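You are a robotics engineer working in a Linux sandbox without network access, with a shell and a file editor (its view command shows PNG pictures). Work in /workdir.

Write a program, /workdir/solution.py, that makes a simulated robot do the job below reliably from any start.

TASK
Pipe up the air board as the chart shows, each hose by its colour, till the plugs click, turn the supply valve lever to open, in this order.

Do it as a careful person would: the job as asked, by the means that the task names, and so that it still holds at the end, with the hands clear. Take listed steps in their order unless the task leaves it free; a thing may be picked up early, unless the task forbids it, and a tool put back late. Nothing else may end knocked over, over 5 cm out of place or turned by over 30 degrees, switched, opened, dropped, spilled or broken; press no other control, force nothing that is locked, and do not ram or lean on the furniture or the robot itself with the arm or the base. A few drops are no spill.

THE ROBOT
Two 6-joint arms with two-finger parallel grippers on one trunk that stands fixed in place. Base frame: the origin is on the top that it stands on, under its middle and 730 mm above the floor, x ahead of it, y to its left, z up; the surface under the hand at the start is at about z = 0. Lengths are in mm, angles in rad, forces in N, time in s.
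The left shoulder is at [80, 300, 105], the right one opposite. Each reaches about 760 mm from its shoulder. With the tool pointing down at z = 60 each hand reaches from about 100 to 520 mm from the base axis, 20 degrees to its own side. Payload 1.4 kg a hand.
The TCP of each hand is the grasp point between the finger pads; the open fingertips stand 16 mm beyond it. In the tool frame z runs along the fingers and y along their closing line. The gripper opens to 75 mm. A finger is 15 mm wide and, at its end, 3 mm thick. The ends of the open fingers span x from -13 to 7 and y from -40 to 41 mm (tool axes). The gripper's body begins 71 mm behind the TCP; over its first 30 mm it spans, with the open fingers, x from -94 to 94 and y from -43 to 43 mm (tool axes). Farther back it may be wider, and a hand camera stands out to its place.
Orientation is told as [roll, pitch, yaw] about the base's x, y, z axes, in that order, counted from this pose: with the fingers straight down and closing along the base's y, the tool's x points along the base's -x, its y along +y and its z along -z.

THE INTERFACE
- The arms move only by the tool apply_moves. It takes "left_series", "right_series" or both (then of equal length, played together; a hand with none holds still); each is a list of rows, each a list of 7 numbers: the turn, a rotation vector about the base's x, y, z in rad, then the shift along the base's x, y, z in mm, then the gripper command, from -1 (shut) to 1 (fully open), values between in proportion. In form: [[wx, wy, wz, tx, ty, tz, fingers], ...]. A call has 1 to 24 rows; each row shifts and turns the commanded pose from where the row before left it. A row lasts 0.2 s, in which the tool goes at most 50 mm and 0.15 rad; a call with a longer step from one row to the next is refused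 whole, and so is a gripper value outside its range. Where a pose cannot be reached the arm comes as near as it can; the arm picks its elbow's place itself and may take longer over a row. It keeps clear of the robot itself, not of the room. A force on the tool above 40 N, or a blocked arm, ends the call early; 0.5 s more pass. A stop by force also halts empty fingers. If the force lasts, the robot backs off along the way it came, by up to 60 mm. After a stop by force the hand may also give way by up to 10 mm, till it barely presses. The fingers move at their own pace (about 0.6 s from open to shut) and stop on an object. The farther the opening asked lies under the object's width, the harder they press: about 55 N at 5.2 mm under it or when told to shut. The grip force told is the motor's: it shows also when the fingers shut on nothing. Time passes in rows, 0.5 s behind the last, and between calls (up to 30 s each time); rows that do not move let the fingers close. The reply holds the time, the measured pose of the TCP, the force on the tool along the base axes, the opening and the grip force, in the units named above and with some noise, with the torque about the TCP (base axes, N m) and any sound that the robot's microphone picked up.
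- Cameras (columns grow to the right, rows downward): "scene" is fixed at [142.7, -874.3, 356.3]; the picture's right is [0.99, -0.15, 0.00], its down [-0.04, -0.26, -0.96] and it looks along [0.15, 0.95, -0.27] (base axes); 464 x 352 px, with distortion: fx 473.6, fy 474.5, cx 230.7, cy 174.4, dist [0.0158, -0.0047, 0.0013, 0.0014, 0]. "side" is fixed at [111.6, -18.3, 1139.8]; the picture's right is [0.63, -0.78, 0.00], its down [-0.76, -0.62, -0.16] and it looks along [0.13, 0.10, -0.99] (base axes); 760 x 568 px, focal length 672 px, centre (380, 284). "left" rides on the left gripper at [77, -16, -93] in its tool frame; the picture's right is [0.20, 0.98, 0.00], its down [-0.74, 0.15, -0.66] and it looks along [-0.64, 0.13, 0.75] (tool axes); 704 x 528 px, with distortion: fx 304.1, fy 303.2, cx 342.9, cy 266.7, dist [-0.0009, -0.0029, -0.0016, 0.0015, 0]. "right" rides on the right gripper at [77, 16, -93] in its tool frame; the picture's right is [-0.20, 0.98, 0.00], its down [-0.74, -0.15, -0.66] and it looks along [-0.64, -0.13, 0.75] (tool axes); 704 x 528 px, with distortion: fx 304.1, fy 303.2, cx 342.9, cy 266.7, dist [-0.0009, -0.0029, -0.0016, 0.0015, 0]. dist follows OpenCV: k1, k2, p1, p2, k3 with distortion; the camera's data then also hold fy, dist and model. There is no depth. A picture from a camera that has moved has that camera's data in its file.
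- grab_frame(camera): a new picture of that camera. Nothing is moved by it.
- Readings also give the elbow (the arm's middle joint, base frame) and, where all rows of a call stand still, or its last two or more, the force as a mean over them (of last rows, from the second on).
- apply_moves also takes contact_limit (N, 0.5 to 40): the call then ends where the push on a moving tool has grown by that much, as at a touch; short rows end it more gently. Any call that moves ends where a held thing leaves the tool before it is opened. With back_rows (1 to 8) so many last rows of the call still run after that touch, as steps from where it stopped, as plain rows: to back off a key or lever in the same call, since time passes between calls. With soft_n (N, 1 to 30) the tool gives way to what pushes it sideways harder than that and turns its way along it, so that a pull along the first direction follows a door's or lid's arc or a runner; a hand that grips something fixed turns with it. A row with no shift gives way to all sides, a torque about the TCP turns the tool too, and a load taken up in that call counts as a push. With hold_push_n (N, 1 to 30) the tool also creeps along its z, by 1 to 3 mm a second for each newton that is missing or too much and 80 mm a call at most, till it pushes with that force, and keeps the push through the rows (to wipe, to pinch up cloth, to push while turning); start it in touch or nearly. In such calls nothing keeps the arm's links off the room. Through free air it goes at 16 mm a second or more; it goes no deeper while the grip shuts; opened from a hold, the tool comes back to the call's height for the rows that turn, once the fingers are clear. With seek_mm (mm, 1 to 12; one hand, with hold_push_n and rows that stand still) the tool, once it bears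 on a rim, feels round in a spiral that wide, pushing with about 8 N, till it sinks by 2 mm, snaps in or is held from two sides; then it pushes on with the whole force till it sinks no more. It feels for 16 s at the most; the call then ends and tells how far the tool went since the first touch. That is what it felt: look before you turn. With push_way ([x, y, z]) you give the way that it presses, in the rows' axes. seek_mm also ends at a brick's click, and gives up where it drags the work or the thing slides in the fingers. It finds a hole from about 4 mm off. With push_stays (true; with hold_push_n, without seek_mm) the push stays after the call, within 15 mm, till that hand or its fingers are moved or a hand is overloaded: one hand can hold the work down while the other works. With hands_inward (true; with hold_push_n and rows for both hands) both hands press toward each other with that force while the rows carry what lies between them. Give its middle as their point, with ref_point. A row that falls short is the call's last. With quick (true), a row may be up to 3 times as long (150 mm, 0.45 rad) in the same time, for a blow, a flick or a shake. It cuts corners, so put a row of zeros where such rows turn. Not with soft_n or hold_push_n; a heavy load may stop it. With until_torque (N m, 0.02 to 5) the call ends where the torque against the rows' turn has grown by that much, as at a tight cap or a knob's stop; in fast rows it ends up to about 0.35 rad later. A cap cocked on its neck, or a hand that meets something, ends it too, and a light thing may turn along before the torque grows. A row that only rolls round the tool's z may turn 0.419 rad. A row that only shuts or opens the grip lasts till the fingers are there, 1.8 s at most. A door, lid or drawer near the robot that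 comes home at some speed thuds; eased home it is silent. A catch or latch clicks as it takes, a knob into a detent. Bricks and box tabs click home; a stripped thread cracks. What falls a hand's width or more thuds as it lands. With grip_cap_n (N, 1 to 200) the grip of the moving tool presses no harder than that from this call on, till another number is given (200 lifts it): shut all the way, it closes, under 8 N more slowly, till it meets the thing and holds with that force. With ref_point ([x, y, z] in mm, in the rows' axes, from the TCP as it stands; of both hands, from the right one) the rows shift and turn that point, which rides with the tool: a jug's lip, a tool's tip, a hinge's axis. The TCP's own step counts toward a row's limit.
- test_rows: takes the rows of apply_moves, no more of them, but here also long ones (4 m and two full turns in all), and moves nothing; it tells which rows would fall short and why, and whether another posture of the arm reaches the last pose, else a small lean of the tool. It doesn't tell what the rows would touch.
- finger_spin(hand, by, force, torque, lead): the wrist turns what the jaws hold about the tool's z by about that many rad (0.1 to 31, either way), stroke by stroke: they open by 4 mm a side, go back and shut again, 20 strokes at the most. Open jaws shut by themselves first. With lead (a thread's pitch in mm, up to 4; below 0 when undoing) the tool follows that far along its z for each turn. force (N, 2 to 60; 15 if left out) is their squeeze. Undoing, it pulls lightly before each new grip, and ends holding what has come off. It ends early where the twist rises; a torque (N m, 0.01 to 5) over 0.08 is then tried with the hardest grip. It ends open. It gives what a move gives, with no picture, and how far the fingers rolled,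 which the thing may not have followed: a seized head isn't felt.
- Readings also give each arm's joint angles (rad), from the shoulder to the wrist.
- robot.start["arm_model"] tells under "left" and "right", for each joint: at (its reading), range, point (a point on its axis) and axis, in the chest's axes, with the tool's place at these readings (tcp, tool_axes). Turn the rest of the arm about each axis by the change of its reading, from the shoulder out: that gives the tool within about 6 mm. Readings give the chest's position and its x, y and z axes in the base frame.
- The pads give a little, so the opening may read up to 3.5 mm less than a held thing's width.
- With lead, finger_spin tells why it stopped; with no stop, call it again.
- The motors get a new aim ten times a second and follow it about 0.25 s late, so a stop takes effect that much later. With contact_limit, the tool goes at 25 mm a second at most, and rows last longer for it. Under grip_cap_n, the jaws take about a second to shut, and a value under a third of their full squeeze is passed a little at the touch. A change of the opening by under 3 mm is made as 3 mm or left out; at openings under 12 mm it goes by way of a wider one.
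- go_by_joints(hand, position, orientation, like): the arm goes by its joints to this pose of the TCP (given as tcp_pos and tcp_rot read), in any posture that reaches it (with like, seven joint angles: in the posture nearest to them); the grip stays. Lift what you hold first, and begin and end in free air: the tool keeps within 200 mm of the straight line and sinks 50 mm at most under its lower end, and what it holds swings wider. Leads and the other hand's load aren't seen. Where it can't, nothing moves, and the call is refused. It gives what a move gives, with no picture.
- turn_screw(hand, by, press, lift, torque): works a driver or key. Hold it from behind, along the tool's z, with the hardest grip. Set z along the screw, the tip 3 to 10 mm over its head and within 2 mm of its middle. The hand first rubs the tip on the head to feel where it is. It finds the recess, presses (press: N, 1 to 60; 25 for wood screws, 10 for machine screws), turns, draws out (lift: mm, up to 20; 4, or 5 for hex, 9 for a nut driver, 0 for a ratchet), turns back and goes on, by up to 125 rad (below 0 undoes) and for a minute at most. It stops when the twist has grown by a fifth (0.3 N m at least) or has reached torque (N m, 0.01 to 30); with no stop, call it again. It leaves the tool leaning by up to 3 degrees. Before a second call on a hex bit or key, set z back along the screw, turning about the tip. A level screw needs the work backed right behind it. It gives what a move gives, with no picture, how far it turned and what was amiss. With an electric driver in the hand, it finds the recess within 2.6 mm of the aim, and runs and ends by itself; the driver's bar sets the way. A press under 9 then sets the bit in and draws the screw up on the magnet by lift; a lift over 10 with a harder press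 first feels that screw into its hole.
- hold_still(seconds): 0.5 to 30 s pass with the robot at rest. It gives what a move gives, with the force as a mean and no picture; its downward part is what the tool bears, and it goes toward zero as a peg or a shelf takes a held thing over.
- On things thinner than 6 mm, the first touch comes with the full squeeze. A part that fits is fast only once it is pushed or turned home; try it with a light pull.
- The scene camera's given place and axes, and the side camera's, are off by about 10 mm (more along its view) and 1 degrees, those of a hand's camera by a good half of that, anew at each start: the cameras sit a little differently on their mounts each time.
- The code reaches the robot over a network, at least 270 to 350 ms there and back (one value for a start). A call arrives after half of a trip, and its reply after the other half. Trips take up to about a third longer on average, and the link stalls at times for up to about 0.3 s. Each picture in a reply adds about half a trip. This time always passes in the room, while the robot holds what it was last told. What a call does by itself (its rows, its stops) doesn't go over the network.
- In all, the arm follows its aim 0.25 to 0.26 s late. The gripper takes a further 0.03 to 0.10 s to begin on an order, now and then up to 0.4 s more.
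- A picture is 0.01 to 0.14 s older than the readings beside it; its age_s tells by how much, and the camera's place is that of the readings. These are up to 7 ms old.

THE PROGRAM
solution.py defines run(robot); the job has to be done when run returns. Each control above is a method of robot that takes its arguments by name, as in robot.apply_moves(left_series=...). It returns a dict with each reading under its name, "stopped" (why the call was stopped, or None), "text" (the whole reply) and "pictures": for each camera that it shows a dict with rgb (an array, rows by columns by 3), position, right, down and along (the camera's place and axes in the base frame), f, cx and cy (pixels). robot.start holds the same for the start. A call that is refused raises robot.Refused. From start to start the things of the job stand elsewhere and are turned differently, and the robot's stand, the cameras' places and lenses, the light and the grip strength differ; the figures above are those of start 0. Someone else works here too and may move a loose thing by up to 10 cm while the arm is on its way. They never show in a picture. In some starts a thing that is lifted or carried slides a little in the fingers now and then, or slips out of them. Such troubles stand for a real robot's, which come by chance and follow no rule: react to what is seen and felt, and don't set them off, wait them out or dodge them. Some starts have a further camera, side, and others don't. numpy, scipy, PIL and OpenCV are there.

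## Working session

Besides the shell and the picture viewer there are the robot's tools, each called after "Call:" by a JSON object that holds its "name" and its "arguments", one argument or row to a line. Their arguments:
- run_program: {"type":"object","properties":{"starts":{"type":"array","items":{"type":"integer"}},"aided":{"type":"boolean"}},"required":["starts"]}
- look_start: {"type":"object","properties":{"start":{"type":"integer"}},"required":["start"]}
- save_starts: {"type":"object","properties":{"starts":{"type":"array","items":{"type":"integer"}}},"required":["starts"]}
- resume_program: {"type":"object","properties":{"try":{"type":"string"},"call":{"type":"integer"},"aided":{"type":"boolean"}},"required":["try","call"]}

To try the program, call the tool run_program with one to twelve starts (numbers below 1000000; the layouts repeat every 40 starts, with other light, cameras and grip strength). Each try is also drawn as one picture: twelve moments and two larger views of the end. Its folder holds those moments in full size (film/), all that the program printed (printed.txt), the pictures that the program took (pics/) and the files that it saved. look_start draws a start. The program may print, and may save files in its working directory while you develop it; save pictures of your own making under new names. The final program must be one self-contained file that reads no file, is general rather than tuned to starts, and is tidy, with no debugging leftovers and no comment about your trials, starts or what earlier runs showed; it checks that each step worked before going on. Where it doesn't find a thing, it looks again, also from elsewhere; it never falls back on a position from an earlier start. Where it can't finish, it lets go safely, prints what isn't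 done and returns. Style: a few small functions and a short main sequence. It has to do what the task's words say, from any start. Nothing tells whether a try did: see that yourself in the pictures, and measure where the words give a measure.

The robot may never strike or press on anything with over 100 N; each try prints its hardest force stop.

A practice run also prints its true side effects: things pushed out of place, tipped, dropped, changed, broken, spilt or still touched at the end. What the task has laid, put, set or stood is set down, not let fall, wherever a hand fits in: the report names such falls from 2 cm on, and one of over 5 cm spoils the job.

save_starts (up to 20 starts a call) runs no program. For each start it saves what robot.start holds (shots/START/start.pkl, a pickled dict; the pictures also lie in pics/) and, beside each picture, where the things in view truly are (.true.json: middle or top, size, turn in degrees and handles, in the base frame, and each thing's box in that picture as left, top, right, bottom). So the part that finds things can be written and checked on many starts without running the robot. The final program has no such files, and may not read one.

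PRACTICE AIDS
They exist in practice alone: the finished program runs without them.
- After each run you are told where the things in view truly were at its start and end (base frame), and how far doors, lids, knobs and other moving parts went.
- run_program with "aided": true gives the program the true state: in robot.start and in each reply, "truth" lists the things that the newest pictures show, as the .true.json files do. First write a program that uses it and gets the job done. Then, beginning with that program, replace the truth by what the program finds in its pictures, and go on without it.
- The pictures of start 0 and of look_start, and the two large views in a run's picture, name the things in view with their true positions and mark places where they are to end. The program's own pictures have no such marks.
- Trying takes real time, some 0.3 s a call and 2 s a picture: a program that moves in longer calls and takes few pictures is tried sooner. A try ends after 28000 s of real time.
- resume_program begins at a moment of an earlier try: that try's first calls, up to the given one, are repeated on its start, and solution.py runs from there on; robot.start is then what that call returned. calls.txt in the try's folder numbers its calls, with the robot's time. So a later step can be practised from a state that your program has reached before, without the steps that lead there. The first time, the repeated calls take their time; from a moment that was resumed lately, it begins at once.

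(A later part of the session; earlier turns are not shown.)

```bash
cd /workdir && ls && cat src.py
```

```text
V.pkl
V2.pkl
V3.pkl
__pycache__
ba0.py
ba1.py
ba2.py
ba3.py
ba4.py
ba5.py
chart.py
col.pkl
core.py
dev.py
fing.py
m.py
mont.py
pics
runs
shots
solution.py
src.py
start0
stats.py
t_col.py
t_col2.py
t_det.py
t_e.py
t_k.py
t_tip.py
v
zoom.py
"""Pipes up the air board by its chart, then opens the supply valve.

Positions are in the board's frame (mm): x = 0 at the port faces, y = 0 at the supply block's middle, z = 0 on the
table. The arms' readings are only roughly true, so every hand picture is matched to the board's outline to place the hand.
"""
from collections import namedtuple
from itertools import product

import cv2
import numpy as np
from scipy.spatial.transform import Rotation
import dev  #dbg

X, Y, Z = np.eye(3)
CHART = dict(blue=("S", "P"), yellow=("IN", "T"), red=("A", "UP"), green=("B", "DOWN"), white=("N", "OUT"))
PORTS = {name: np.array([0.0, y, 45.0]) for name, y in
         dict(N=250, OUT=170, IN=120, S=25, T=-25, P=-120, A=-170, B=-220, UP=-305, DOWN=-425).items()}
# White labels on the blocks: middle y, half width, front x, back x, height.
LABELS = ([(PORTS[name][1], 12.05, 15.35, 39.45, 64.3) for name in "NSTPAB"]
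          + [(PORTS[name][1], 22.05, 15.35, 39.45, 64.3) for name in ("OUT", "IN")]
          + [(PORTS[name][1], 22.1, 10.75, 39.2, 64.5) for name in ("UP", "DOWN")]
          + [(y, half, 45.75, 61.1, 64.3) for y, half in ((250, 28.1), (145, 49.1), (0, 31.6), (-170, 52.5))])
BLOCKS = ((250, 31.8), (145, 52.7), (0, 59.6), (-170, 77.9), (-305, 24.7), (-425, 24.7))
LEVER_PIVOT, LEVER_HANDLE = np.array([88.0, 0.0, 0.0]), np.array(list(product((-7, 7), (-80, -27), (76.5, 88.5))))
# A plug, measured along its axis from the middle of its sleeve.
SLEEVE_R, SLEEVE_HALF, STEM_R, STEM_END, NUT_END, GRIP_AT, HOME_DEPTH = 6.5, 11.5, 3.0, 27.5, -19.5, -6.0, 15.0
HUES = dict(red=(-25, 12, 0.42), brass=(30, 46, 0.5), yellow=(43, 75, 0.45), green=(90, 170, 0.3), blue=(200, 245, 0.42))
# Cross-sections of a finger, from its tip up: z, back x, front x, inner y, outer y.
FINGER = ((0, -2, 2, 0, 2.8), (-20, -23, 2.2, 0.6, 6), (-44, -45, 3.3, 2.6, 15), (-75, -70, 2.5, 3.5, 28))
TIP = np.array([0.0, 0.0, 16.0])
JOINT_STIFFNESS = np.array([80e3, 80e3, 80e3, 10e3, 10e3, 10e3])
DRIFT = np.diag([0.02, 0.02, 0.02, 0.03, 0.03, 0.03, 3.0, 3.0, 2.0]) ** 2
BRIGHT, BLUISH, ANY = np.ones(3) / 3 ** 0.5, np.array([-1, 0, 1]) / 2 ** 0.5, np.zeros(3)

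Plug = namedtuple("Plug", "colour centre way score")
Edges = namedtuple("Edges", "point along inward signal weight ridge")
Grip = namedtuple("Grip", "arm pitch")


class GiveUp(Exception):
    pass


def unit(v):
    return v / (np.linalg.norm(v, axis=-1, keepdims=True) + 1e-9)


def turn(vector):
    return Rotation.from_rotvec(vector).as_matrix()


def turn_of(matrix):
    return Rotation.from_matrix(matrix).as_rotvec()


def tool_axes(roll=0.0, pitch=0.0, yaw=0.0):
    return Rotation.from_euler("xyz", [roll, pitch, yaw]).as_matrix() @ np.diag([-1.0, 1.0, -1.0])


def heading(way):
    return np.arctan2(way[1], way[0])


def level(yaw):
    return np.stack([np.cos(yaw), np.sin(yaw), np.zeros_like(yaw)], -1)


def sample(image, uv):
    uv = np.clip(uv, -50, 5000).astype(np.float32)
    return cv2.remap(image, uv[..., 0], uv[..., 1], cv2.INTER_LINEAR)


# ---- Pictures ----

class View:
    """An undistorted picture with its camera's pose; `clear` marks the pixels that the hand doesn't hide."""

    def __init__(self, picture):
        self.focal = np.array([picture["f"], picture.get("fy", picture["f"])])
        self.centre = np.array([picture["cx"], picture["cy"]])
        lens = np.array([[self.focal[0], 0, self.centre[0]], [0, self.focal[1], self.centre[1]], [0, 0, 1]])
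        self.rgb = cv2.undistort(picture["rgb"], lens, np.array(picture.get("dist", np.zeros(5)), float))
        self.image = cv2.GaussianBlur(self.rgb.astype(np.float32), (0, 0), 0.7)
        self.clear = np.zeros(self.rgb.shape[:2], np.uint8)
        self.clear[6:-6, 6:-6] = 1
        self.axes = Rotation.from_matrix(np.array([picture[k] for k in ("right", "down", "along")]).T).as_matrix()
        self.place = np.array(picture["position"], float)
        self.masks, self.placed = {}, False

    def project(self, points):
        local = (points - self.place) @ self.axes
        return local[..., :2] / np.maximum(local[..., 2:], 1.0) * self.focal + self.centre

    def ray(self, uv):
        flat = (np.asarray(uv) - self.centre) / self.focal
        return unit(np.concatenate([flat, np.ones_like(flat[..., :1])], -1) @ self.axes.T)

    def read(self, mask, points):
        u, v = np.moveaxis(self.project(points).round().astype(int), -1, 0)
        u, v = np.clip(u, 0, mask.shape[1] - 1), np.clip(v, 0, mask.shape[0] - 1)
        return mask[v, u] * self.clear[v, u] * ((points - self.place) @ self.axes[:, 2] > 25)

    def sees(self, points):
        return self.read(self.clear, points) > 0

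    def outline(self, corners):
        hull = cv2.convexHull(self.project(corners).round().astype(np.int32))
        return cv2.fillConvexPoly(np.zeros_like(self.clear), hull, 1)

    def sort_colours(self, white):
        hue, saturation, value = cv2.split(cv2.cvtColor((self.image / white).astype(np.float32), cv2.COLOR_RGB2HSV))
        hue = (hue + 60) % 360 - 60
        masks = {name: (hue > low) & (hue < high) & (saturation > least) & (value > 0.15) for name, (low, high, least) in HUES.items()}
        masks["white"] = (saturation < 0.13) & (value > 0.6)
        masks["any"] = np.any(list(masks.values()), axis=0)
        self.masks = {name: mask.astype(np.uint8) for name, mask in masks.items()}

    def normals(self, edges):
        """For each edge point: its inward normal in the picture, and the pixels it moves along that per mm."""
        local = (edges.point - self.place) @ self.axes
        depth = np.maximum(local[:, 2], 1.0)[:, None, None]
        slope = np.concatenate([np.tile(np.eye(2), (len(local), 1, 1)), -local[:, :2, None] / depth], 2)
        slope = (slope / depth * self.focal[:, None]) @ self.axes.T
        normal = unit(np.einsum("nij,nj->ni", slope, edges.along)[:, ::-1] * [-1, 1])
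        pull = np.einsum("ni,nij->nj", normal, slope)
        sign = np.sign((pull * edges.inward).sum(1))[:, None]
        return normal * sign, pull * sign

    def find_edges(self, edges, reach):
        """How far from each edge point the picture's nearest strong edge lies, within `reach` pixels."""
        normal, pull = self.normals(edges)
        steps = np.arange(-reach - 2, reach + 2.1, 0.5)
        profile = sample(self.image, self.project(edges.point)[:, None] + steps[None, :, None] * normal[:, None])
        rise = profile[:, 4:-2] - profile[:, 2:-4]
        strength = np.where(edges.signal.any(1)[:, None], np.einsum("nkc,nc->nk", rise, edges.signal), np.linalg.norm(rise, axis=2))
        bump = (2 * profile[:, 3:-3] - profile[:, :-6] - profile[:, 6:]).mean(2)
        strength = np.where(edges.ridge[:, None] > 0, bump, strength)
        before, at, after = strength[:, :-2], strength[:, 1:-1], strength[:, 2:]
        steps = steps[4:-4]
        score = np.where((at >= before) & (at > after) & (at > 2.0), np.minimum(at, 25) * np.exp(-(steps / reach) ** 2), 0)
        pick = np.arange(len(score)), score.argmax(1)
        shift = steps[pick[1]] + 0.25 * (before[pick] - after[pick]) / np.minimum(before[pick] - 2 * at[pick] + after[pick], -1e-6)
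        seen = self.sees(edges.point)
        return shift, pull, edges.weight * (seen & (score.max(1) > 0)), edges.weight * seen


def as_edges(items):
    return Edges(*(np.array(column, float) for column in zip(*items)))


def robust_step(slope, shift, weight, reach, stiffness, offset):
    step = np.zeros(slope.shape[1])
    for _ in range(6):
        w = weight / (1 + ((shift - slope @ step) / (reach / 4)) ** 2) ** 2 / (reach / 2) ** 2
        step = np.linalg.solve(slope.T @ (slope * w[:, None]) + stiffness, slope.T @ (w * shift) - stiffness @ offset)
    return step


def find_fingertips(views, axes, place):
    """Rays to the two open fingertips in the tool frame, for a camera roughly at `axes`, `place` from their middle."""
    image = np.max([v.image.max(2) / np.median(v.image.max(2)) for v in views], axis=0)
    focal, centre, rays = views[0].focal, views[0].centre, []
    for side in (1, -1):
        local = (np.array([[2, side * 39, 0], [2, side * 43, -26]]) - place) @ axes
        tip, root = local[:, :2] / local[:, 2:] * focal + centre
        out = unit(tip - root)
        across = out[::-1] * [-1, 1]
        a, b = np.mgrid[-45:40:0.25, -45:45:0.25]
        patch = sample(image, tip + a[..., None] * out + b[..., None] * across)
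        dark = patch < (np.percentile(patch[:20], 8) + np.median(patch[-60:])) / 2
        _, label = cv2.connectedComponents(cv2.morphologyEx(dark.astype(np.uint8), cv2.MORPH_OPEN, np.ones((9, 9))))
        finger = label == np.bincount(label[0], label[0] > 0).argmax()
        cap = finger & (a > a[finger].max() - 4)
        uv = tip + a[cap].mean() * out + b[cap].mean() * across
        rays.append(unit(axes @ np.r_[(uv - centre) / focal, 1]))
    return rays


# ---- The board in a picture ----

def board_edges(plugged):
    items = []

    def line(a, b, inward, signal, count, weight=1.0, ridge=False):
        a, b = np.array(a, float), np.array(b, float)
        items.extend((a + (b - a) * (i + 1) / (count + 1), unit(b - a), inward, signal, weight, ridge) for i in range(count))

    for name, (radius, signal), angle in product(PORTS, ((7.05, BLUISH), (3.13, -BRIGHT)), np.arange(12) * np.pi / 6):
        out = np.cos(angle) * Y + np.sin(angle) * Z
        if name not in plugged:
            items.append((PORTS[name] + radius * out, np.cross(X, out), -out, signal, 0.7, False))
    for y, half, front, back, z in LABELS:
        for x, side in ((front, 1), (back, -1)):
            line((x, y - half, z), (x, y + half, z), side * X, BRIGHT, int(half / 2.5))
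            line((front, y - side * half, z), (back, y - side * half, z), side * Y, BRIGHT, 4)
    for (y, half), side in product(BLOCKS, (1, -1)):
        line((13.4, y - side * half, 8), (13.4, y - side * half, 60), side * Y, ANY, 6, 0.3)
    line((11.5, -480, 6.8), (11.5, 295, 6.8), X, BRIGHT, 80, 0.3, True)
    return as_edges(items)


def rough_align(view, edges, reach, rolls, dollies):
    """Turns the view's camera to where the edges best meet the picture's; returns how well they do."""
    image = cv2.GaussianBlur(view.image, (0, 0), 1.5)
    rise_u, rise_v = (cv2.Sobel(image, -1, *order) / 8 * view.clear[..., None] for order in ((1, 0), (0, 1)))
    shifts = np.mgrid[-reach:reach + 1:2, -reach:reach + 1:2].reshape(2, -1).T
    axes, place, best = view.axes, view.place, (0.0, view.axes, view.place)
    for roll, dolly in product(rolls, dollies):
        view.axes, view.place = axes @ turn(roll * Z), place + dolly * axes[:, 2]
        use = view.sees(edges.point) & (edges.weight > 0.5)
        if use.sum() < 10:
            continue
        uv, normal = view.project(edges.point[use]), view.normals(edges)[0][use]
        spots = uv[:, None] + shifts[None]
        rise = sample(rise_u, spots) * normal[:, 0, None, None] + sample(rise_v, spots) * normal[:, 1, None, None]
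        score = np.clip(np.einsum("nkc,nc->nk", rise, edges.signal[use]), -6, 6).sum(0)
        if score.max() > best[0]:
            swing = np.cross(view.ray(uv.mean(0) + shifts[score.argmax()]), view.ray(uv.mean(0)))
            best = score.max(), turn(swing) @ view.axes, view.place
    _, view.axes, view.place = best
    return best[0]


def place_camera(view, edges, wide):
    """Moves the view's camera to its true pose; returns the weight of the edges met, or 0 and leaves it be."""
    axes, place = view.axes, view.place
    if wide:
        rough_align(view, edges, 46, np.radians(np.arange(-6, 7, 2)), (-12, 0, 12))
    else:
        rough_align(view, edges, 14, np.radians((-1.5, 0, 1.5)), (0,))
    stiffness = np.diag(np.repeat((0.06, 12) if wide else (0.025, 4), 3) ** -2.0)
    for reach in (8, 8, 6, 4, 3, 2, 2) if wide else (6, 4, 3, 2, 2):
        shift, pull, found, seen = view.find_edges(edges, reach)
        slope = np.c_[np.cross(pull, edges.point - view.place), -pull]
        step = robust_step(slope, shift, found, reach, stiffness, np.r_[turn_of(view.axes @ axes.T), view.place - place])
        view.axes, view.place = turn(step[:3]) @ view.axes, view.place + step[3:]
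    met = found[np.abs(shift - slope @ step) < 0.8].sum()
    view.score = met, seen.sum()  #dbg
    if met > (45 if wide else 25) and met > 0.6 * seen.sum():
        return met
    view.axes, view.place = axes, place
    return 0


def label_white(view, edges):
    use = view.sees(edges.point) & (edges.weight == 1)
    return np.percentile(sample(view.image, view.project(edges.point + 1.8 * edges.inward)[use][None])[0], 70, axis=0)


def lever_angle(view):
    """How far the red handle has swung toward the robot (rad), or None if it isn't seen."""
    angles = np.radians(np.arange(-6.0, 97))
    shapes = [view.outline(LEVER_PIVOT + LEVER_HANDLE @ turn(angle * Z)) * view.clear for angle in angles]
    red = np.array([cv2.countNonZero(shape * view.masks["red"]) for shape in shapes])
    area = np.array([cv2.countNonZero(shape) for shape in shapes])
    best = np.argmax(2 * red - area)
    return angles[best] if red[best] > max(0.7 * area[best], 80) else None


# ---- Plugs in a picture ----

def plug_edges(centre, way, eye):
    items = []
    up = eye - centre - way * ((eye - centre) @ way)
    distance, up = np.linalg.norm(up), unit(up)
    side = np.cross(way, up)

    def slant(s):
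        return (centre + s * way - eye) @ way / distance

    def flank(radius, places, weight):
        for sign in (1, -1):
            out = sign * side * np.sqrt(1 - (radius / distance) ** 2) + up * radius / distance
            items.extend((centre + s * way + radius * out, way, -out, ANY, weight, False) for s in places)

    def rim(radius, s, angles, inward, weight):
        for angle in angles:
            out = np.cos(angle) * up + np.sin(angle) * side
            items.append((centre + s * way + radius * out, np.cross(way, out), inward, ANY, weight, False))

    hidden = (SLEEVE_R - STEM_R) * max(slant(SLEEVE_HALF), 0)
    flank(SLEEVE_R, np.linspace(-9.5, 9.5, 8), 1.0)
    flank(STEM_R, np.linspace(min(SLEEVE_HALF + hidden + 1.5, 23), 25, 4), 0.5)
    flank(3.0, np.linspace(-30, -24, 3), 0.3)
    for sign in (1, -1):
        away = sign * slant(sign * SLEEVE_HALF) > -0.1
        rim(SLEEVE_R - 0.2, sign * SLEEVE_HALF, np.linspace(-1.1, 1.1, 9) if away else (1.7, 1.9, -1.7, -1.9), -sign * way, 1.0)
    if slant(-SLEEVE_HALF) > 0.1:
        rim(5.0, -SLEEVE_HALF, np.linspace(-0.7, 0.7, 5), way, 0.6)
        rim(3.0, NUT_END, np.linspace(-0.7, 0.7, 3), way, 0.5)
    rim(2.2, STEM_END, (-0.5, 0, 0.5), -way, 0.5)
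    return as_edges([item for item in items if item[0][0] < 0 or item[0][2] < 20])


def fit_plug(view, plug, axes, spread):
    """Fits the plug's outline; `spread` is how far it may shift (mm) and turn (rad) along `axes`. Scores the edges met."""
    frame = np.kron(np.eye(2), axes)
    stiffness = frame @ np.diag(np.array(spread) ** -2.0) @ frame.T
    centre, way, offset = plug.centre, plug.way, np.zeros(6)
    for reach in (5, 4, 3, 2, 2):
        edges = plug_edges(centre, way, view.place)
        shift, pull, found, seen = view.find_edges(edges, reach)
        slope = np.c_[pull, np.cross(edges.point - centre, pull)]
        step = robust_step(slope, shift, found, reach, stiffness, offset)
        centre, way, offset = centre + step[:3], turn(step[3:]) @ way, offset + step
    return Plug(plug.colour, centre, way, found[np.abs(shift - slope @ step) < 1.0].sum() / max(seen.sum(), 10))


def colour_score(view, colour, centres, ways):
    """How much each pose looks like a plug: a filled sleeve, bare around it, then nut and hose. 1.6 at best."""
    along = ((view.place - centres) * ways).sum(-1, keepdims=True)
    up = view.place - centres - along * ways
    ahead = centres + (SLEEVE_HALF + 3 + SLEEVE_R * np.abs(along) / np.linalg.norm(up, axis=-1, keepdims=True)) * ways
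    up = unit(up)
    side = np.cross(ways, up)

    def share(name, bases, lengths, widths):
        return np.mean([view.read(view.masks[name], bases + s * ways + t * side) for s, t in product(lengths, widths)], axis=0)

    return (share(colour, centres, (-9, -4.5, 0, 4.5, 9), (-4.5, 0, 4.5)) + 0.3 * share(colour, centres, (-25, -30, -35), (0,))
            + 0.3 * share("brass", centres + 3.5 * up, (-17.5, -15), (-1.5, 1.5)) - 0.5 * share(colour, centres, (-8, 0, 8), (-10, 10))
            - 0.4 * share(colour, ahead, (0,), (-4.5, 0, 4.5)) - 0.2 * share(colour, centres, (-26,), (-7, 7)))


def find_plugs(view, colour):
    """The plugs of this colour that lie in front of the board, best first."""
    mask = cv2.morphologyEx(view.masks[colour], cv2.MORPH_CLOSE, np.ones((5, 5))) * view.clear
    thickness = cv2.distanceTransform(mask, cv2.DIST_L2, 3)
    v, u = np.nonzero((thickness > 1.5) & (thickness >= cv2.dilate(thickness, np.ones((3, 3))) - 0.6))
    rays = view.ray(np.c_[u, v].astype(float))
    distance = (SLEEVE_R - view.place[2]) / np.minimum(rays[:, 2], -1e-3)
    spots, radius = view.place + rays * distance[:, None], thickness[v, u] * distance / view.focal[0]
    spots = spots[(spots[:, 0] < 5) & (distance < 480) & (radius > 3.8) & (radius < 14)]
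    spots = spots[np.unique((spots / 1.5).round(), axis=0, return_index=True)[1]]
    ways = level(np.arange(48) * np.pi / 24)
    scores, plugs = colour_score(view, colour, spots[:, None], ways[None]), []
    while scores.size and scores.max() > 1.0:
        spot, way = np.unravel_index(scores.argmax(), scores.shape)
        plug = fit_plug(view, Plug(colour, spots[spot], ways[way], 0), np.eye(3), (5, 5, 2, 0.05, 0.05, 0.2))
        plugs.append(plug._replace(score=scores.max() * plug.score))
        offset = spots - plug.centre
        scores[(np.abs(offset @ plug.way) < 22) & (np.abs(offset @ np.cross(Z, plug.way)) < 9)] = 0
        scores[spot] = 0
    return sorted((plug for plug in plugs if plug.score > 0.5), key=lambda plug: -plug.score)


# ---- The arms ----

class Chain:
    """An arm's joints, from the robot's model of it."""

    def __init__(self, model, chest):
        self.used = [i for i, (low, high) in enumerate(model["range"]) if high > low]
        self.at, self.range, points, hinges = (np.array(model[key])[self.used] for key in ("at", "range", "point", "axis"))
        self.points, self.hinges, self.tcp = points + chest, unit(hinges), np.array(model["tcp"]) + chest
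        self.axes = Rotation.from_matrix(np.array(model["tool_axes"]).T).as_matrix()

    def pose(self, angles):
        """The TCP, the tool's axes, and how they turn and shift with each joint."""
        swing, shift, points, hinges = np.eye(3), np.zeros(3), [], []
        for point, hinge, own in zip(self.points, self.hinges, turn(self.hinges * (angles - self.at)[:, None])):
            points.append(swing @ point + shift)
            hinges.append(swing @ hinge)
            swing, shift = swing @ own, shift + swing @ (point - own @ point)
        tcp = swing @ self.tcp + shift
        return tcp, swing @ self.axes, np.c_[hinges, np.cross(hinges, tcp - points)].T

    def margin(self, tcp, axes):
        """How far the joints are from their limits at this pose (rad); below 0 if it is out of reach."""
        angles, scale = self.at, np.repeat([200.0, 1.0], 3)
        for _ in range(30):
            at, own, slope = self.pose(angles)
            error, slope = np.r_[turn_of(axes @ own.T), tcp - at] * scale, slope * scale[:, None]
            if np.abs(error).max() < 0.5:
                return min((angles - self.range[:, 0]).min(), (self.range[:, 1] - angles).min())
            step = np.linalg.solve(slope.T @ slope + 100 * np.eye(6), slope.T @ error)
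            angles = angles + step * min(1, 0.5 / np.abs(step).max())
        return -1.0


class Arm:
    """One arm with its camera. `tip` (between the fingertips) and `axes` are its best known pose in the board's frame."""

    def __init__(self, robot, name, plugged):
        self.robot, self.name, self.plugged, self.side = robot, name, plugged, 1 if name == "left" else -1
        self.chain = Chain(robot.start["arm_model"][name], np.array(robot.start["chest position"]))
        self.reply, self.opening, self.white, self.clicked = robot.start, 75.0, np.full(3, 220.0), False
        self.offsets = np.zeros(9)  # what the six joints' readings are off by, then the board's place
        self.update()
        view = View(robot.start["pictures"][name])
        self.camera_axes, self.camera_place = self.axes.T @ view.axes, self.axes.T @ (view.place - self.tip)

    def read(self, what):
        return np.array(self.reply[f"{self.name}_{what}"])

    def update(self):
        self.angles = self.read("joint angles")[self.chain.used]
        self.slope = np.c_[self.chain.pose(self.angles)[2], np.r_[np.zeros((3, 3)), -np.eye(3)]]
        self.error = self.slope @ self.offsets
        self.axes = turn(self.error[:3]) @ tool_axes(*self.read("tcp_rot"))
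        self.tip = self.read("tcp_pos") + self.error[3:] + self.axes @ TIP

    def rows(self, steps):
        return {self.name + "_series": [[*map(float, step), 2 * self.opening / 75 - 1] for step in steps]}

    def send(self, steps):
        self.reply = self.robot.apply_moves(**self.rows(steps))
        self.clicked |= any(sound in str(self.reply.get("heard")) for sound in ("snap", "click"))
        self.update()
        dev.sent(self, steps)  #dbg

    def steps(self, poses):
        poses = [(self.tip, self.axes), *poses]
        return [np.r_[turn_of(b @ a.T), q - p - (b - a) @ TIP] for (p, a), (q, b) in zip(poses, poses[1:])]

    def move(self, tip, axes=None, pace=35.0):
        step = self.steps([(tip, self.axes if axes is None else axes)])[0]
        count = min(int(max(np.linalg.norm(step[3:]) / pace, np.linalg.norm(step[:3]) / 0.12)) + 1, 23)
        self.send([step / count] * count + [np.zeros(6)])

    def travel(self, tip, axes, height=100.0):
        """Goes up clear of the hoses, then across."""
        if self.tip[2] < height - 20:
            self.move(np.r_[min(self.tip[0], -45), self.tip[1], height], pace=25)
        self.move(tip, axes)

    def reaches(self, poses):
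        raw = [(tip - axes @ TIP - self.error[3:], turn(-self.error[:3]) @ axes) for tip, axes in poses]
        if any(self.chain.margin(*pose) < 0.06 for pose in raw):
            return False
        return f"{self.name} hand would fall short" not in self.robot.test_rows(**self.rows(self.steps(poses)))

    def set_opening(self, opening):
        self.opening = opening
        self.send([np.zeros(6)] * 3)

    def press(self, way, forces):
        """Pushes along `way` with each force in turn. The joints are soft, so each is aimed ahead by what it will give."""
        give = self.slope[3:, :6].T @ way / JOINT_STIFFNESS
        poses = [self.chain.pose(self.angles + give * force) for force in (0, *forces)]
        self.send([np.r_[turn_of(b[1] @ a[1].T), b[0] - a[0]] for a, b in zip(poses, poses[1:])])

    def shoot(self):
        view = View(self.robot.grab_frame(camera=self.name)["pictures"][self.name])
        dev.log(self, view)  #dbg
        return self.mount(view)

    def mount(self, view):
        """Gives the view the pose that the camera is thought to have, and masks the hand in it."""
        view.axes, view.place = self.axes @ self.camera_axes, self.tip + self.axes @ self.camera_place
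        half = self.read("width") / 2 + (0.8 if self.read("finger_force") > 10 else 0)
        parts = [[(x, y, z) for x, z in ((-40, -72), (4, -72), (14, -92)) for y in (-58, 58)]]
        for side in (1, -1):
            rings = [[(x, side * (half + y), z) for x, y in ((back, inner), (front, inner), (front, outer), (back / 2, outer))]
                     for z, back, front, inner, outer in FINGER]
            parts += [a + b for a, b in zip(rings, rings[1:])]
        for part in parts:
            view.clear[view.outline(self.tip + np.array(part) @ self.axes.T) > 0] = 0
        return view

    def look(self):
        """Takes a picture and, where it shows the board, corrects the arm's pose by it."""
        view, edges = self.shoot(), board_edges(self.plugged)
        view.placed = bool(place_camera(view, edges, wide=False) or place_camera(view, edges, wide=True))
        if view.placed:
            axes = view.axes @ self.camera_axes.T
            miss = self.steps([(view.place - axes @ self.camera_place, axes)])[0]
            self.offsets += DRIFT @ self.slope.T @ np.linalg.solve(self.slope @ DRIFT @ self.slope.T, miss)
            self.update()
            view.miss = miss  #dbg
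        view.sort_colours(self.white)
        dev.looked(self, view)  #dbg
        return view

    def go_home(self, x=230.0, y=350.0):
        """Goes to a lookout on the arm's own side, given in the base frame."""
        self.travel(np.array([x, self.side * y, 135.0]) - self.offsets[6:], tool_axes(pitch=-0.12))

    def calibrate(self, views):
        a, b = find_fingertips(views, self.camera_axes, self.camera_place)
        far = np.linalg.lstsq(np.c_[a, -b], 78.0 * Y, rcond=None)[0]
        self.camera_place = np.array([2.0, 0, -0.5]) - (a * far[0] + b * far[1]) / 2


def find_board(arm):
    """Finds the fingertips and the board in the arm's camera, and the colour that white has in it."""
    views, edges = [View(arm.robot.start["pictures"][arm.name])], board_edges(())
    arm.go_home()
    views.append(arm.shoot())
    for lookout in ((310, 130), (330, 60), (300, 220)):
        arm.go_home(*lookout)
        view = arm.shoot()
        views.append(view)
        arm.calibrate(views)
        view.clear[6:-6, 6:-6] = 1
        axes, place = arm.mount(view).axes, view.place

        def aim(origin):
            view.axes, view.place = axes, place - origin
            return view

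        guesses = [np.array([x, y, 0.0]) for x in (380, 480) for y in range(-120, 400, 30)]
        guesses.sort(key=lambda origin: -rough_align(aim(origin), edges, 40, (-0.04, 0, 0.04), (0,)))
        guesses = [origin + shift for origin in guesses[:3] for shift in (0 * X, 45 * X, -45 * X)]
        fits = [(place_camera(aim(origin), edges, wide=True), view.axes, view.place) for origin in guesses]
        met, view.axes, view.place = max(fits, key=lambda fit: fit[0])
        if met > 100:
            arm.offsets[6:8], arm.white = (place - view.place)[:2], label_white(view, edges)
            arm.update()
            if arm.look().placed:
                dev.say('board', arm.name, arm.offsets, arm.camera_place, arm.white, met)  #dbg
                return arm.go_home()
            arm.offsets[:] = 0
            arm.update()
    raise GiveUp("the air board wasn't found")
```

```bash
cd /workdir && cat dev.py && echo ------- && cat t_det.py && echo ------ && cat mont.py && ls runs
```

```text
import cv2, pickle, sys, numpy as np
from scipy.spatial.transform import Rotation
np.set_printoptions(precision=1,suppress=True,linewidth=250,floatmode='fixed')
N=[0]; LOG=[]; OUT=[None]; S=[None]; QUIET=[False]
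def say(*a):
    if QUIET[0]: return
    if OUT[0] is None: OUT[0]=open('trace.txt','w')
    print(*[f'{x:.2f}' if isinstance(x,(float,np.floating)) else x for x in a],file=OUT[0],flush=True)
def rpy(axes): return np.degrees(Rotation.from_matrix(axes@np.diag([-1.,1,-1])).as_euler('xyz'))
def sent(a,steps):
    r=a.reply; extra=[l[:130] for l in r['text'].split('\n') if not l.startswith(('left_','right_','time','chest','left joints','right joints','stops so far'))]
    say('    mv',a.name[0],'t',r['time'],len(steps),'tip',a.tip,'rpy',rpy(a.axes),'F',a.read('contact_force'),'w',float(a.read('width')),*extra)
def log(a,view):
    N[0]+=1; view.n=N[0]
def looked(a,view):
    m=getattr(view,'miss',None)
    say('    look',view.n,a.name[0],'placed' if view.placed else 'UNPLACED',np.round(view.score),*(('miss',np.degrees(m[:3]),m[3:]) if m is not None else ()),'tip',a.tip)
    if not QUIET[0]:
        cv2.imwrite(f'v{view.n:03d}.jpg',view.rgb[:,:,::-1],[cv2.IMWRITE_JPEG_QUALITY,96,cv2.IMWRITE_JPEG_SAMPLING_FACTOR,cv2.IMWRITE_JPEG_SAMPLING_FACTOR_444])
        pickle.dump(dict(axes=view.axes,place=view.place,focal=view.focal,centre=view.centre,clear=np.packbits(view.clear),white=a.white,plugged=set(a.plugged),tip=a.tip,tool=a.axes,placed=view.placed),open(f'v{view.n:03d}.pkl','wb'))
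def plugs(view,ps,tag=''):
    for p in ps: say('   ',tag,view.n,p.colour,p.centre,'yaw %.0f tilt %.0f q %.2f'%(np.degrees(np.arctan2(p.way[1],p.way[0])),np.degrees(np.arcsin(p.way[2])),p.score))
    if not QUIET[0]:
        with open(f'v{view.n:03d}.pkl','ab') as f: pickle.dump([tuple(p) for p in ps],f)
def load(run,n):
    import src
    f=open(f'{run}/v{n:03d}.pkl','rb'); d=pickle.load(f); ps=[]
    while True:
        try: ps+=[src.Plug(*p) for p in pickle.load(f)]
        except EOFError: break
    v=src.View.__new__(src.View); v.rgb=cv2.imread(f'{run}/v{n:03d}.jpg')[:,:,::-1].copy(); v.image=cv2.GaussianBlur(v.rgb.astype(np.float32),(0,0),0.7)
    v.__dict__.update(d); v.clear=np.unpackbits(d['clear']).reshape(v.rgb.shape[:2]); v.sort_colours(d['white']); v.plugs=ps; v.n=n
    return v
def draw(view,ps=(),board=True,plugged=()):
    import src
    im=cv2.resize(view.rgb[:,:,::-1],None,fx=2,fy=2,interpolation=cv2.INTER_CUBIC)
    cs,_=cv2.findContours(cv2.resize(view.clear,None,fx=2,fy=2),cv2.RETR_LIST,cv2.CHAIN_APPROX_SIMPLE); cv2.drawContours(im,cs,-1,(255,128,0),1)
    for E in ([src.board_edges(plugged)] if board else [])+[src.plug_edges(p.centre,p.way,view.place) for p in ps]:
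        d,_,f,s=view.find_edges(E,2)
        for p,a,b,e in zip(view.project(E.point)*2+.5,f,s,d):
            if b>0: cv2.circle(im,(int(p[0]*4),int(p[1]*4)),5,(0,255,0) if a>0 and abs(e)<1 else (255,0,255),-1,cv2.LINE_AA,2)
    for p in ps:
        a,b=(view.project(np.array([p.centre,p.centre+50*p.way]))*2).astype(int); cv2.arrowedLine(im,tuple(map(int,(a+b)//2+(b-a)//6)),tuple(map(int,b)),(255,255,0),1,cv2.LINE_AA); cv2.putText(im,'%s%.2f'%(p.colour[0],p.score),tuple(map(int,b)),0,.7,(255,255,0),2)
    return im
-------
import dev,src,json,time,pickle,numpy as np
from src import *
from mont import mont
dev.QUIET[0]=True
def truth(n):
    T=[t for c in ('side','scene','left','right') for t in json.load(open(f'shots/{n}/pics/000_{c}.true.json'))['things']]
    org=np.array([428,[t for t in T if 'pivot' in t][0]['pivot'][1],0.]); P={}
    for t in T:
        if 'plug' in t['name']:
            w=level(np.radians(t['yaw']+90)); P[tuple(t['centre'])]=Plug(t['name'].split()[0],np.array(t['centre'])-org-4*w,w,0)
    return org,list(P.values())
def view_of(s,name,org):
    class R:
        start=s
        def grab_frame(self,camera): return s
    a=Arm(R(),name,()); a.offsets[6:]=org; a.update(); v=a.look(); a.white=label_white(v,board_edges(())); v.sort_colours(a.white); return a,v
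def judge(v,P,tag):
    t=time.time(); F=[p for c in CHART for p in find_plugs(v,c)]; dt=time.time()-t; out=[]
    for p in F:
        q=min((q for q in P if q.colour==p.colour),key=lambda q:np.linalg.norm(q.centre-p.centre)); d=p.centre-q.centre; ang=np.degrees(np.arccos(np.clip(p.way@q.way,-1,1)))
        if np.linalg.norm(d)>6 or ang>12: print(tag,'BAD',p.colour,p.centre,d,round(ang),round(p.score,2))
        else: out.append((*d,ang,p.score))
    for q in P:
        if v.sees(q.centre+np.outer([-22,0,14],q.way)).all() and not any(p.colour==q.colour and np.linalg.norm(p.centre-q.centre)<6 for p in F):
            print(tag,'MISS',q.colour,q.centre,'dist',round(np.linalg.norm(q.centre-v.place)),'score %.2f'%colour_score(v,q.colour,q.centre[None],q.way[None])[0])
    return F,out,dt
if __name__=='__main__':
    s,L=pickle.load(open('runs/013_start1/log.pkl','rb')); org,P=truth(1); ims=[]; A=[]; T=[]
    for i,(name,r,p) in enumerate(L):
        a,v=view_of({**s,**r,'pictures':{name:p}},name,org); F,o,dt=judge(v,P,f'13/{i}'); A+=o; T.append(dt); ims.append(dev.draw(v,F)[:700])
    mont([ims[i] for i in (1,2,5,6)],2,'v/a.png',0.6)
    for n in range(40):
        org,P=truth(n); s=pickle.load(open(f'shots/{n}/start.pkl','rb'))
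        for name in ('left','right'):
            a,v=view_of(s,name,org)
            if not v.placed: print(n,name,'unplaced',np.round(v.score)); continue
            F,o,dt=judge(v,P,f'{n}{name[0]}'); A+=o; T.append(dt)
    np.set_printoptions(precision=2); print(len(A),np.percentile(A,[0,5,50,95,100],axis=0),np.mean(T),max(T))
------
import sys, cv2, numpy as np
def mont(files, cols, out, scale=1.0, labels=None):
    ims=[]
    for i,f in enumerate(files):
        im=cv2.imread(f) if isinstance(f,str) else f
        if im is None: im=np.zeros((568,760,3),np.uint8)
        im=cv2.resize(im,None,fx=scale,fy=scale,interpolation=cv2.INTER_AREA if scale<1 else cv2.INTER_CUBIC)
        cv2.putText(im,str(labels[i]) if labels else str(i),(5,18),0,0.6,(0,255,255),2)
        ims.append(im)
    h=max(i.shape[0] for i in ims); w=max(i.shape[1] for i in ims)
    rows=(len(ims)+cols-1)//cols
    M=np.zeros((rows*h,cols*w,3),np.uint8)
    for i,im in enumerate(ims):
        M[(i//cols)*h:(i//cols)*h+im.shape[0],(i%cols)*w:(i%cols)*w+im.shape[1]]=im
    cv2.imwrite(out,M)
003_start0
004_start0
005_start0
006_start0
007_start0
008_start0
009_start0
010_start0
011_start0
012_start0
013_start1
014_start0
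```

```bash
cd /workdir && cat solution.py && echo ---------- && cat m.py | head -150
```

```text
import sys; sys.path.insert(0,'/workdir')
from dev import *
K=np.array([80,80,80,10,10,10.])*1000
def run(robot):
    a=revive(robot,0,'left',[428,130,0],[69.31,-13.54,-108.1],[-2.16,-1.85,-0.7],[-1.17,0,-0.7])
    hc,hw=np.array([-4.98,0,-4.1]),np.array([-.962,0,.272])
    def inhand(tag=None):
        v=a.look()
        T=np.kron(np.eye(2),a.axes); S=T@np.diag([.1,1,.1,100,30,100])@T.T
        c,way,q=fit_plug(v,a.tip+a.axes@hc,a.axes@hw,S,(5,3,2,2))
        if tag: print(tag,c+way*STEM_END-[0,250,45],'way',way[1:],'F',a.read('contact_force'),a.reply['stopped'] or '',a.reply.get('heard',''))
        return c,way
    def servo(goal,tol=0.7):
        for k in range(8):
            c,way=inhand(); e=goal-(c+way*STEM_END)
            if np.abs(e[1:]).max()<tol and abs(e[0])<2: break
            sw=np.cross(way,X) if k<2 else np.zeros(3); R=turn(sw)@a.axes
            a.move(goal-R@a.axes.T@(c+way*STEM_END-a.tip),R,pace=15)
        print('servo',k,c+way*STEM_END-[0,250,45])
    for dy,dz in ((2.5,0),(-2.5,0),(0,2.5),(0,-2.5),(4,0),(0,4),(0,-4)):
        servo(np.array([-4,250+dy,45+dz]))
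        q0=a.read('joint angles')[a.chain.used]; t0,R0,J=a.chain.pose(q0)
        def rows(fs):
            P=[a.chain.pose(q0+J[3]*f/K) for f in fs]
            return [np.r_[turn_of(q[1]@p[1].T),q[0]-p[0]] for p,q in zip(P,P[1:])]
        a.send([[0,0,0,3,0,0]]*3+[np.zeros(6)]); inhand('  touch')
        a.send(rows([0,1.5,3,4.5,6,7.5,9,9,9,6,3,0])); inhand('  load ')
        a.send([[0,0,0,-6,0,0]]*5+[np.zeros(6)]); c,way=inhand()
        if (c+way*STEM_END)[0]>0:
            a.send(rows([0,-2,-4,-6,-6,-3,0])); inhand('  pulled')
----------
import sys,glob
from mont import *
# usage: m.py run cols scale crop ids...
run=glob.glob(f'runs/{int(sys.argv[1]):03d}_*')[0]; cols=int(sys.argv[2]); sc=float(sys.argv[3]); crop=sys.argv[4]
fs=[glob.glob(f'{run}/d{int(i):03d}_*')[0] for i in sys.argv[5:]]
ims=[cv2.imread(f) for f in fs]
if crop=='c': ims=[i[200:760,400:1000] for i in ims]
elif crop=='t': ims=[i[:760] for i in ims]
mont(ims,cols,'v/a.png',sc,[f.split('/')[-1][1:-4] for f in fs])
```

```bash
cd /workdir && ls runs/014_start0 && cat runs/014_start0/printed.txt | cut -c1-220 | head -120
```

```text
calls.txt
film
film.png
pics
printed.txt
solution.py
servo 1 [-4.03  2.76 -0.3 ]
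  touch [ 0.94  4.   -1.42] way [-0.   -0.02] F [-4.5 -2.7 -1.6]  
  load  [ 0.64  3.9  -1.05] way [-0.   -0.02] F [-3.3 -1.6 -1.3]  
servo 7 [-3.16 -1.71  0.05]
  touch [-0.37 -0.92 -1.23] way [0. 0.] F [-3.3 -0.7 -1.2]  
  load  [7.2  0.23 0.79] way [0.   0.02] F [ 2.1  0.8 -0.1]  
  pulled [-32.95  -1.13  -9.19] way [ 0.   -0.04] F [-1.  -0.2 -2.3]  
servo 7 [-3.31  0.94  2.52]
  touch [-1.51  1.67  1.31] way [-0. -0.] F [-3.9 -0.5 -0.7]  
  load  [5.76 0.35 0.75] way [-0.    0.01] F [ 2.5 -0.7 -1.5]  
servo 7 [-14.34  -0.07  -2.7 ]
  touch [-7.68 -0.3  -1.36] way [ 0.05 -0.01] F [-2.7  0.1 -0.7]  
  load  [-1.28  1.    3.35] way [ 0.04 -0.01] F [2.9 0.5 0.5]  
servo 7 [-15.     4.01  -2.24]
  touch [-10.42   5.29  -4.17] way [0.02 0.1 ] F [-2.  -0.1 -0.2]  
  load  [-2.66  5.57 -1.52] way [-0.01  0.09] F [-1.9 -1.2 -0.7]  
servo 7 [-16.48   1.31   0.07]
  touch [-10.08   2.52   0.58] way [-0.02  0.03] F [-2.5 -0.4 -1.8]  
  load  [-2.82  1.28  3.9 ] way [-0.02  0.04] F [-4.  -0.5 -0.7]  
servo 7 [-15.48   0.75  -8.65]
  touch [-6.19  0.62 -2.41] way [-0.03  0.08] F [-4.1 -1.1 -2.1]  
  load  [ 0.12 -0.75  2.8 ] way [-0.04  0.12] F [-1.6 -0.9  0.1]  
```

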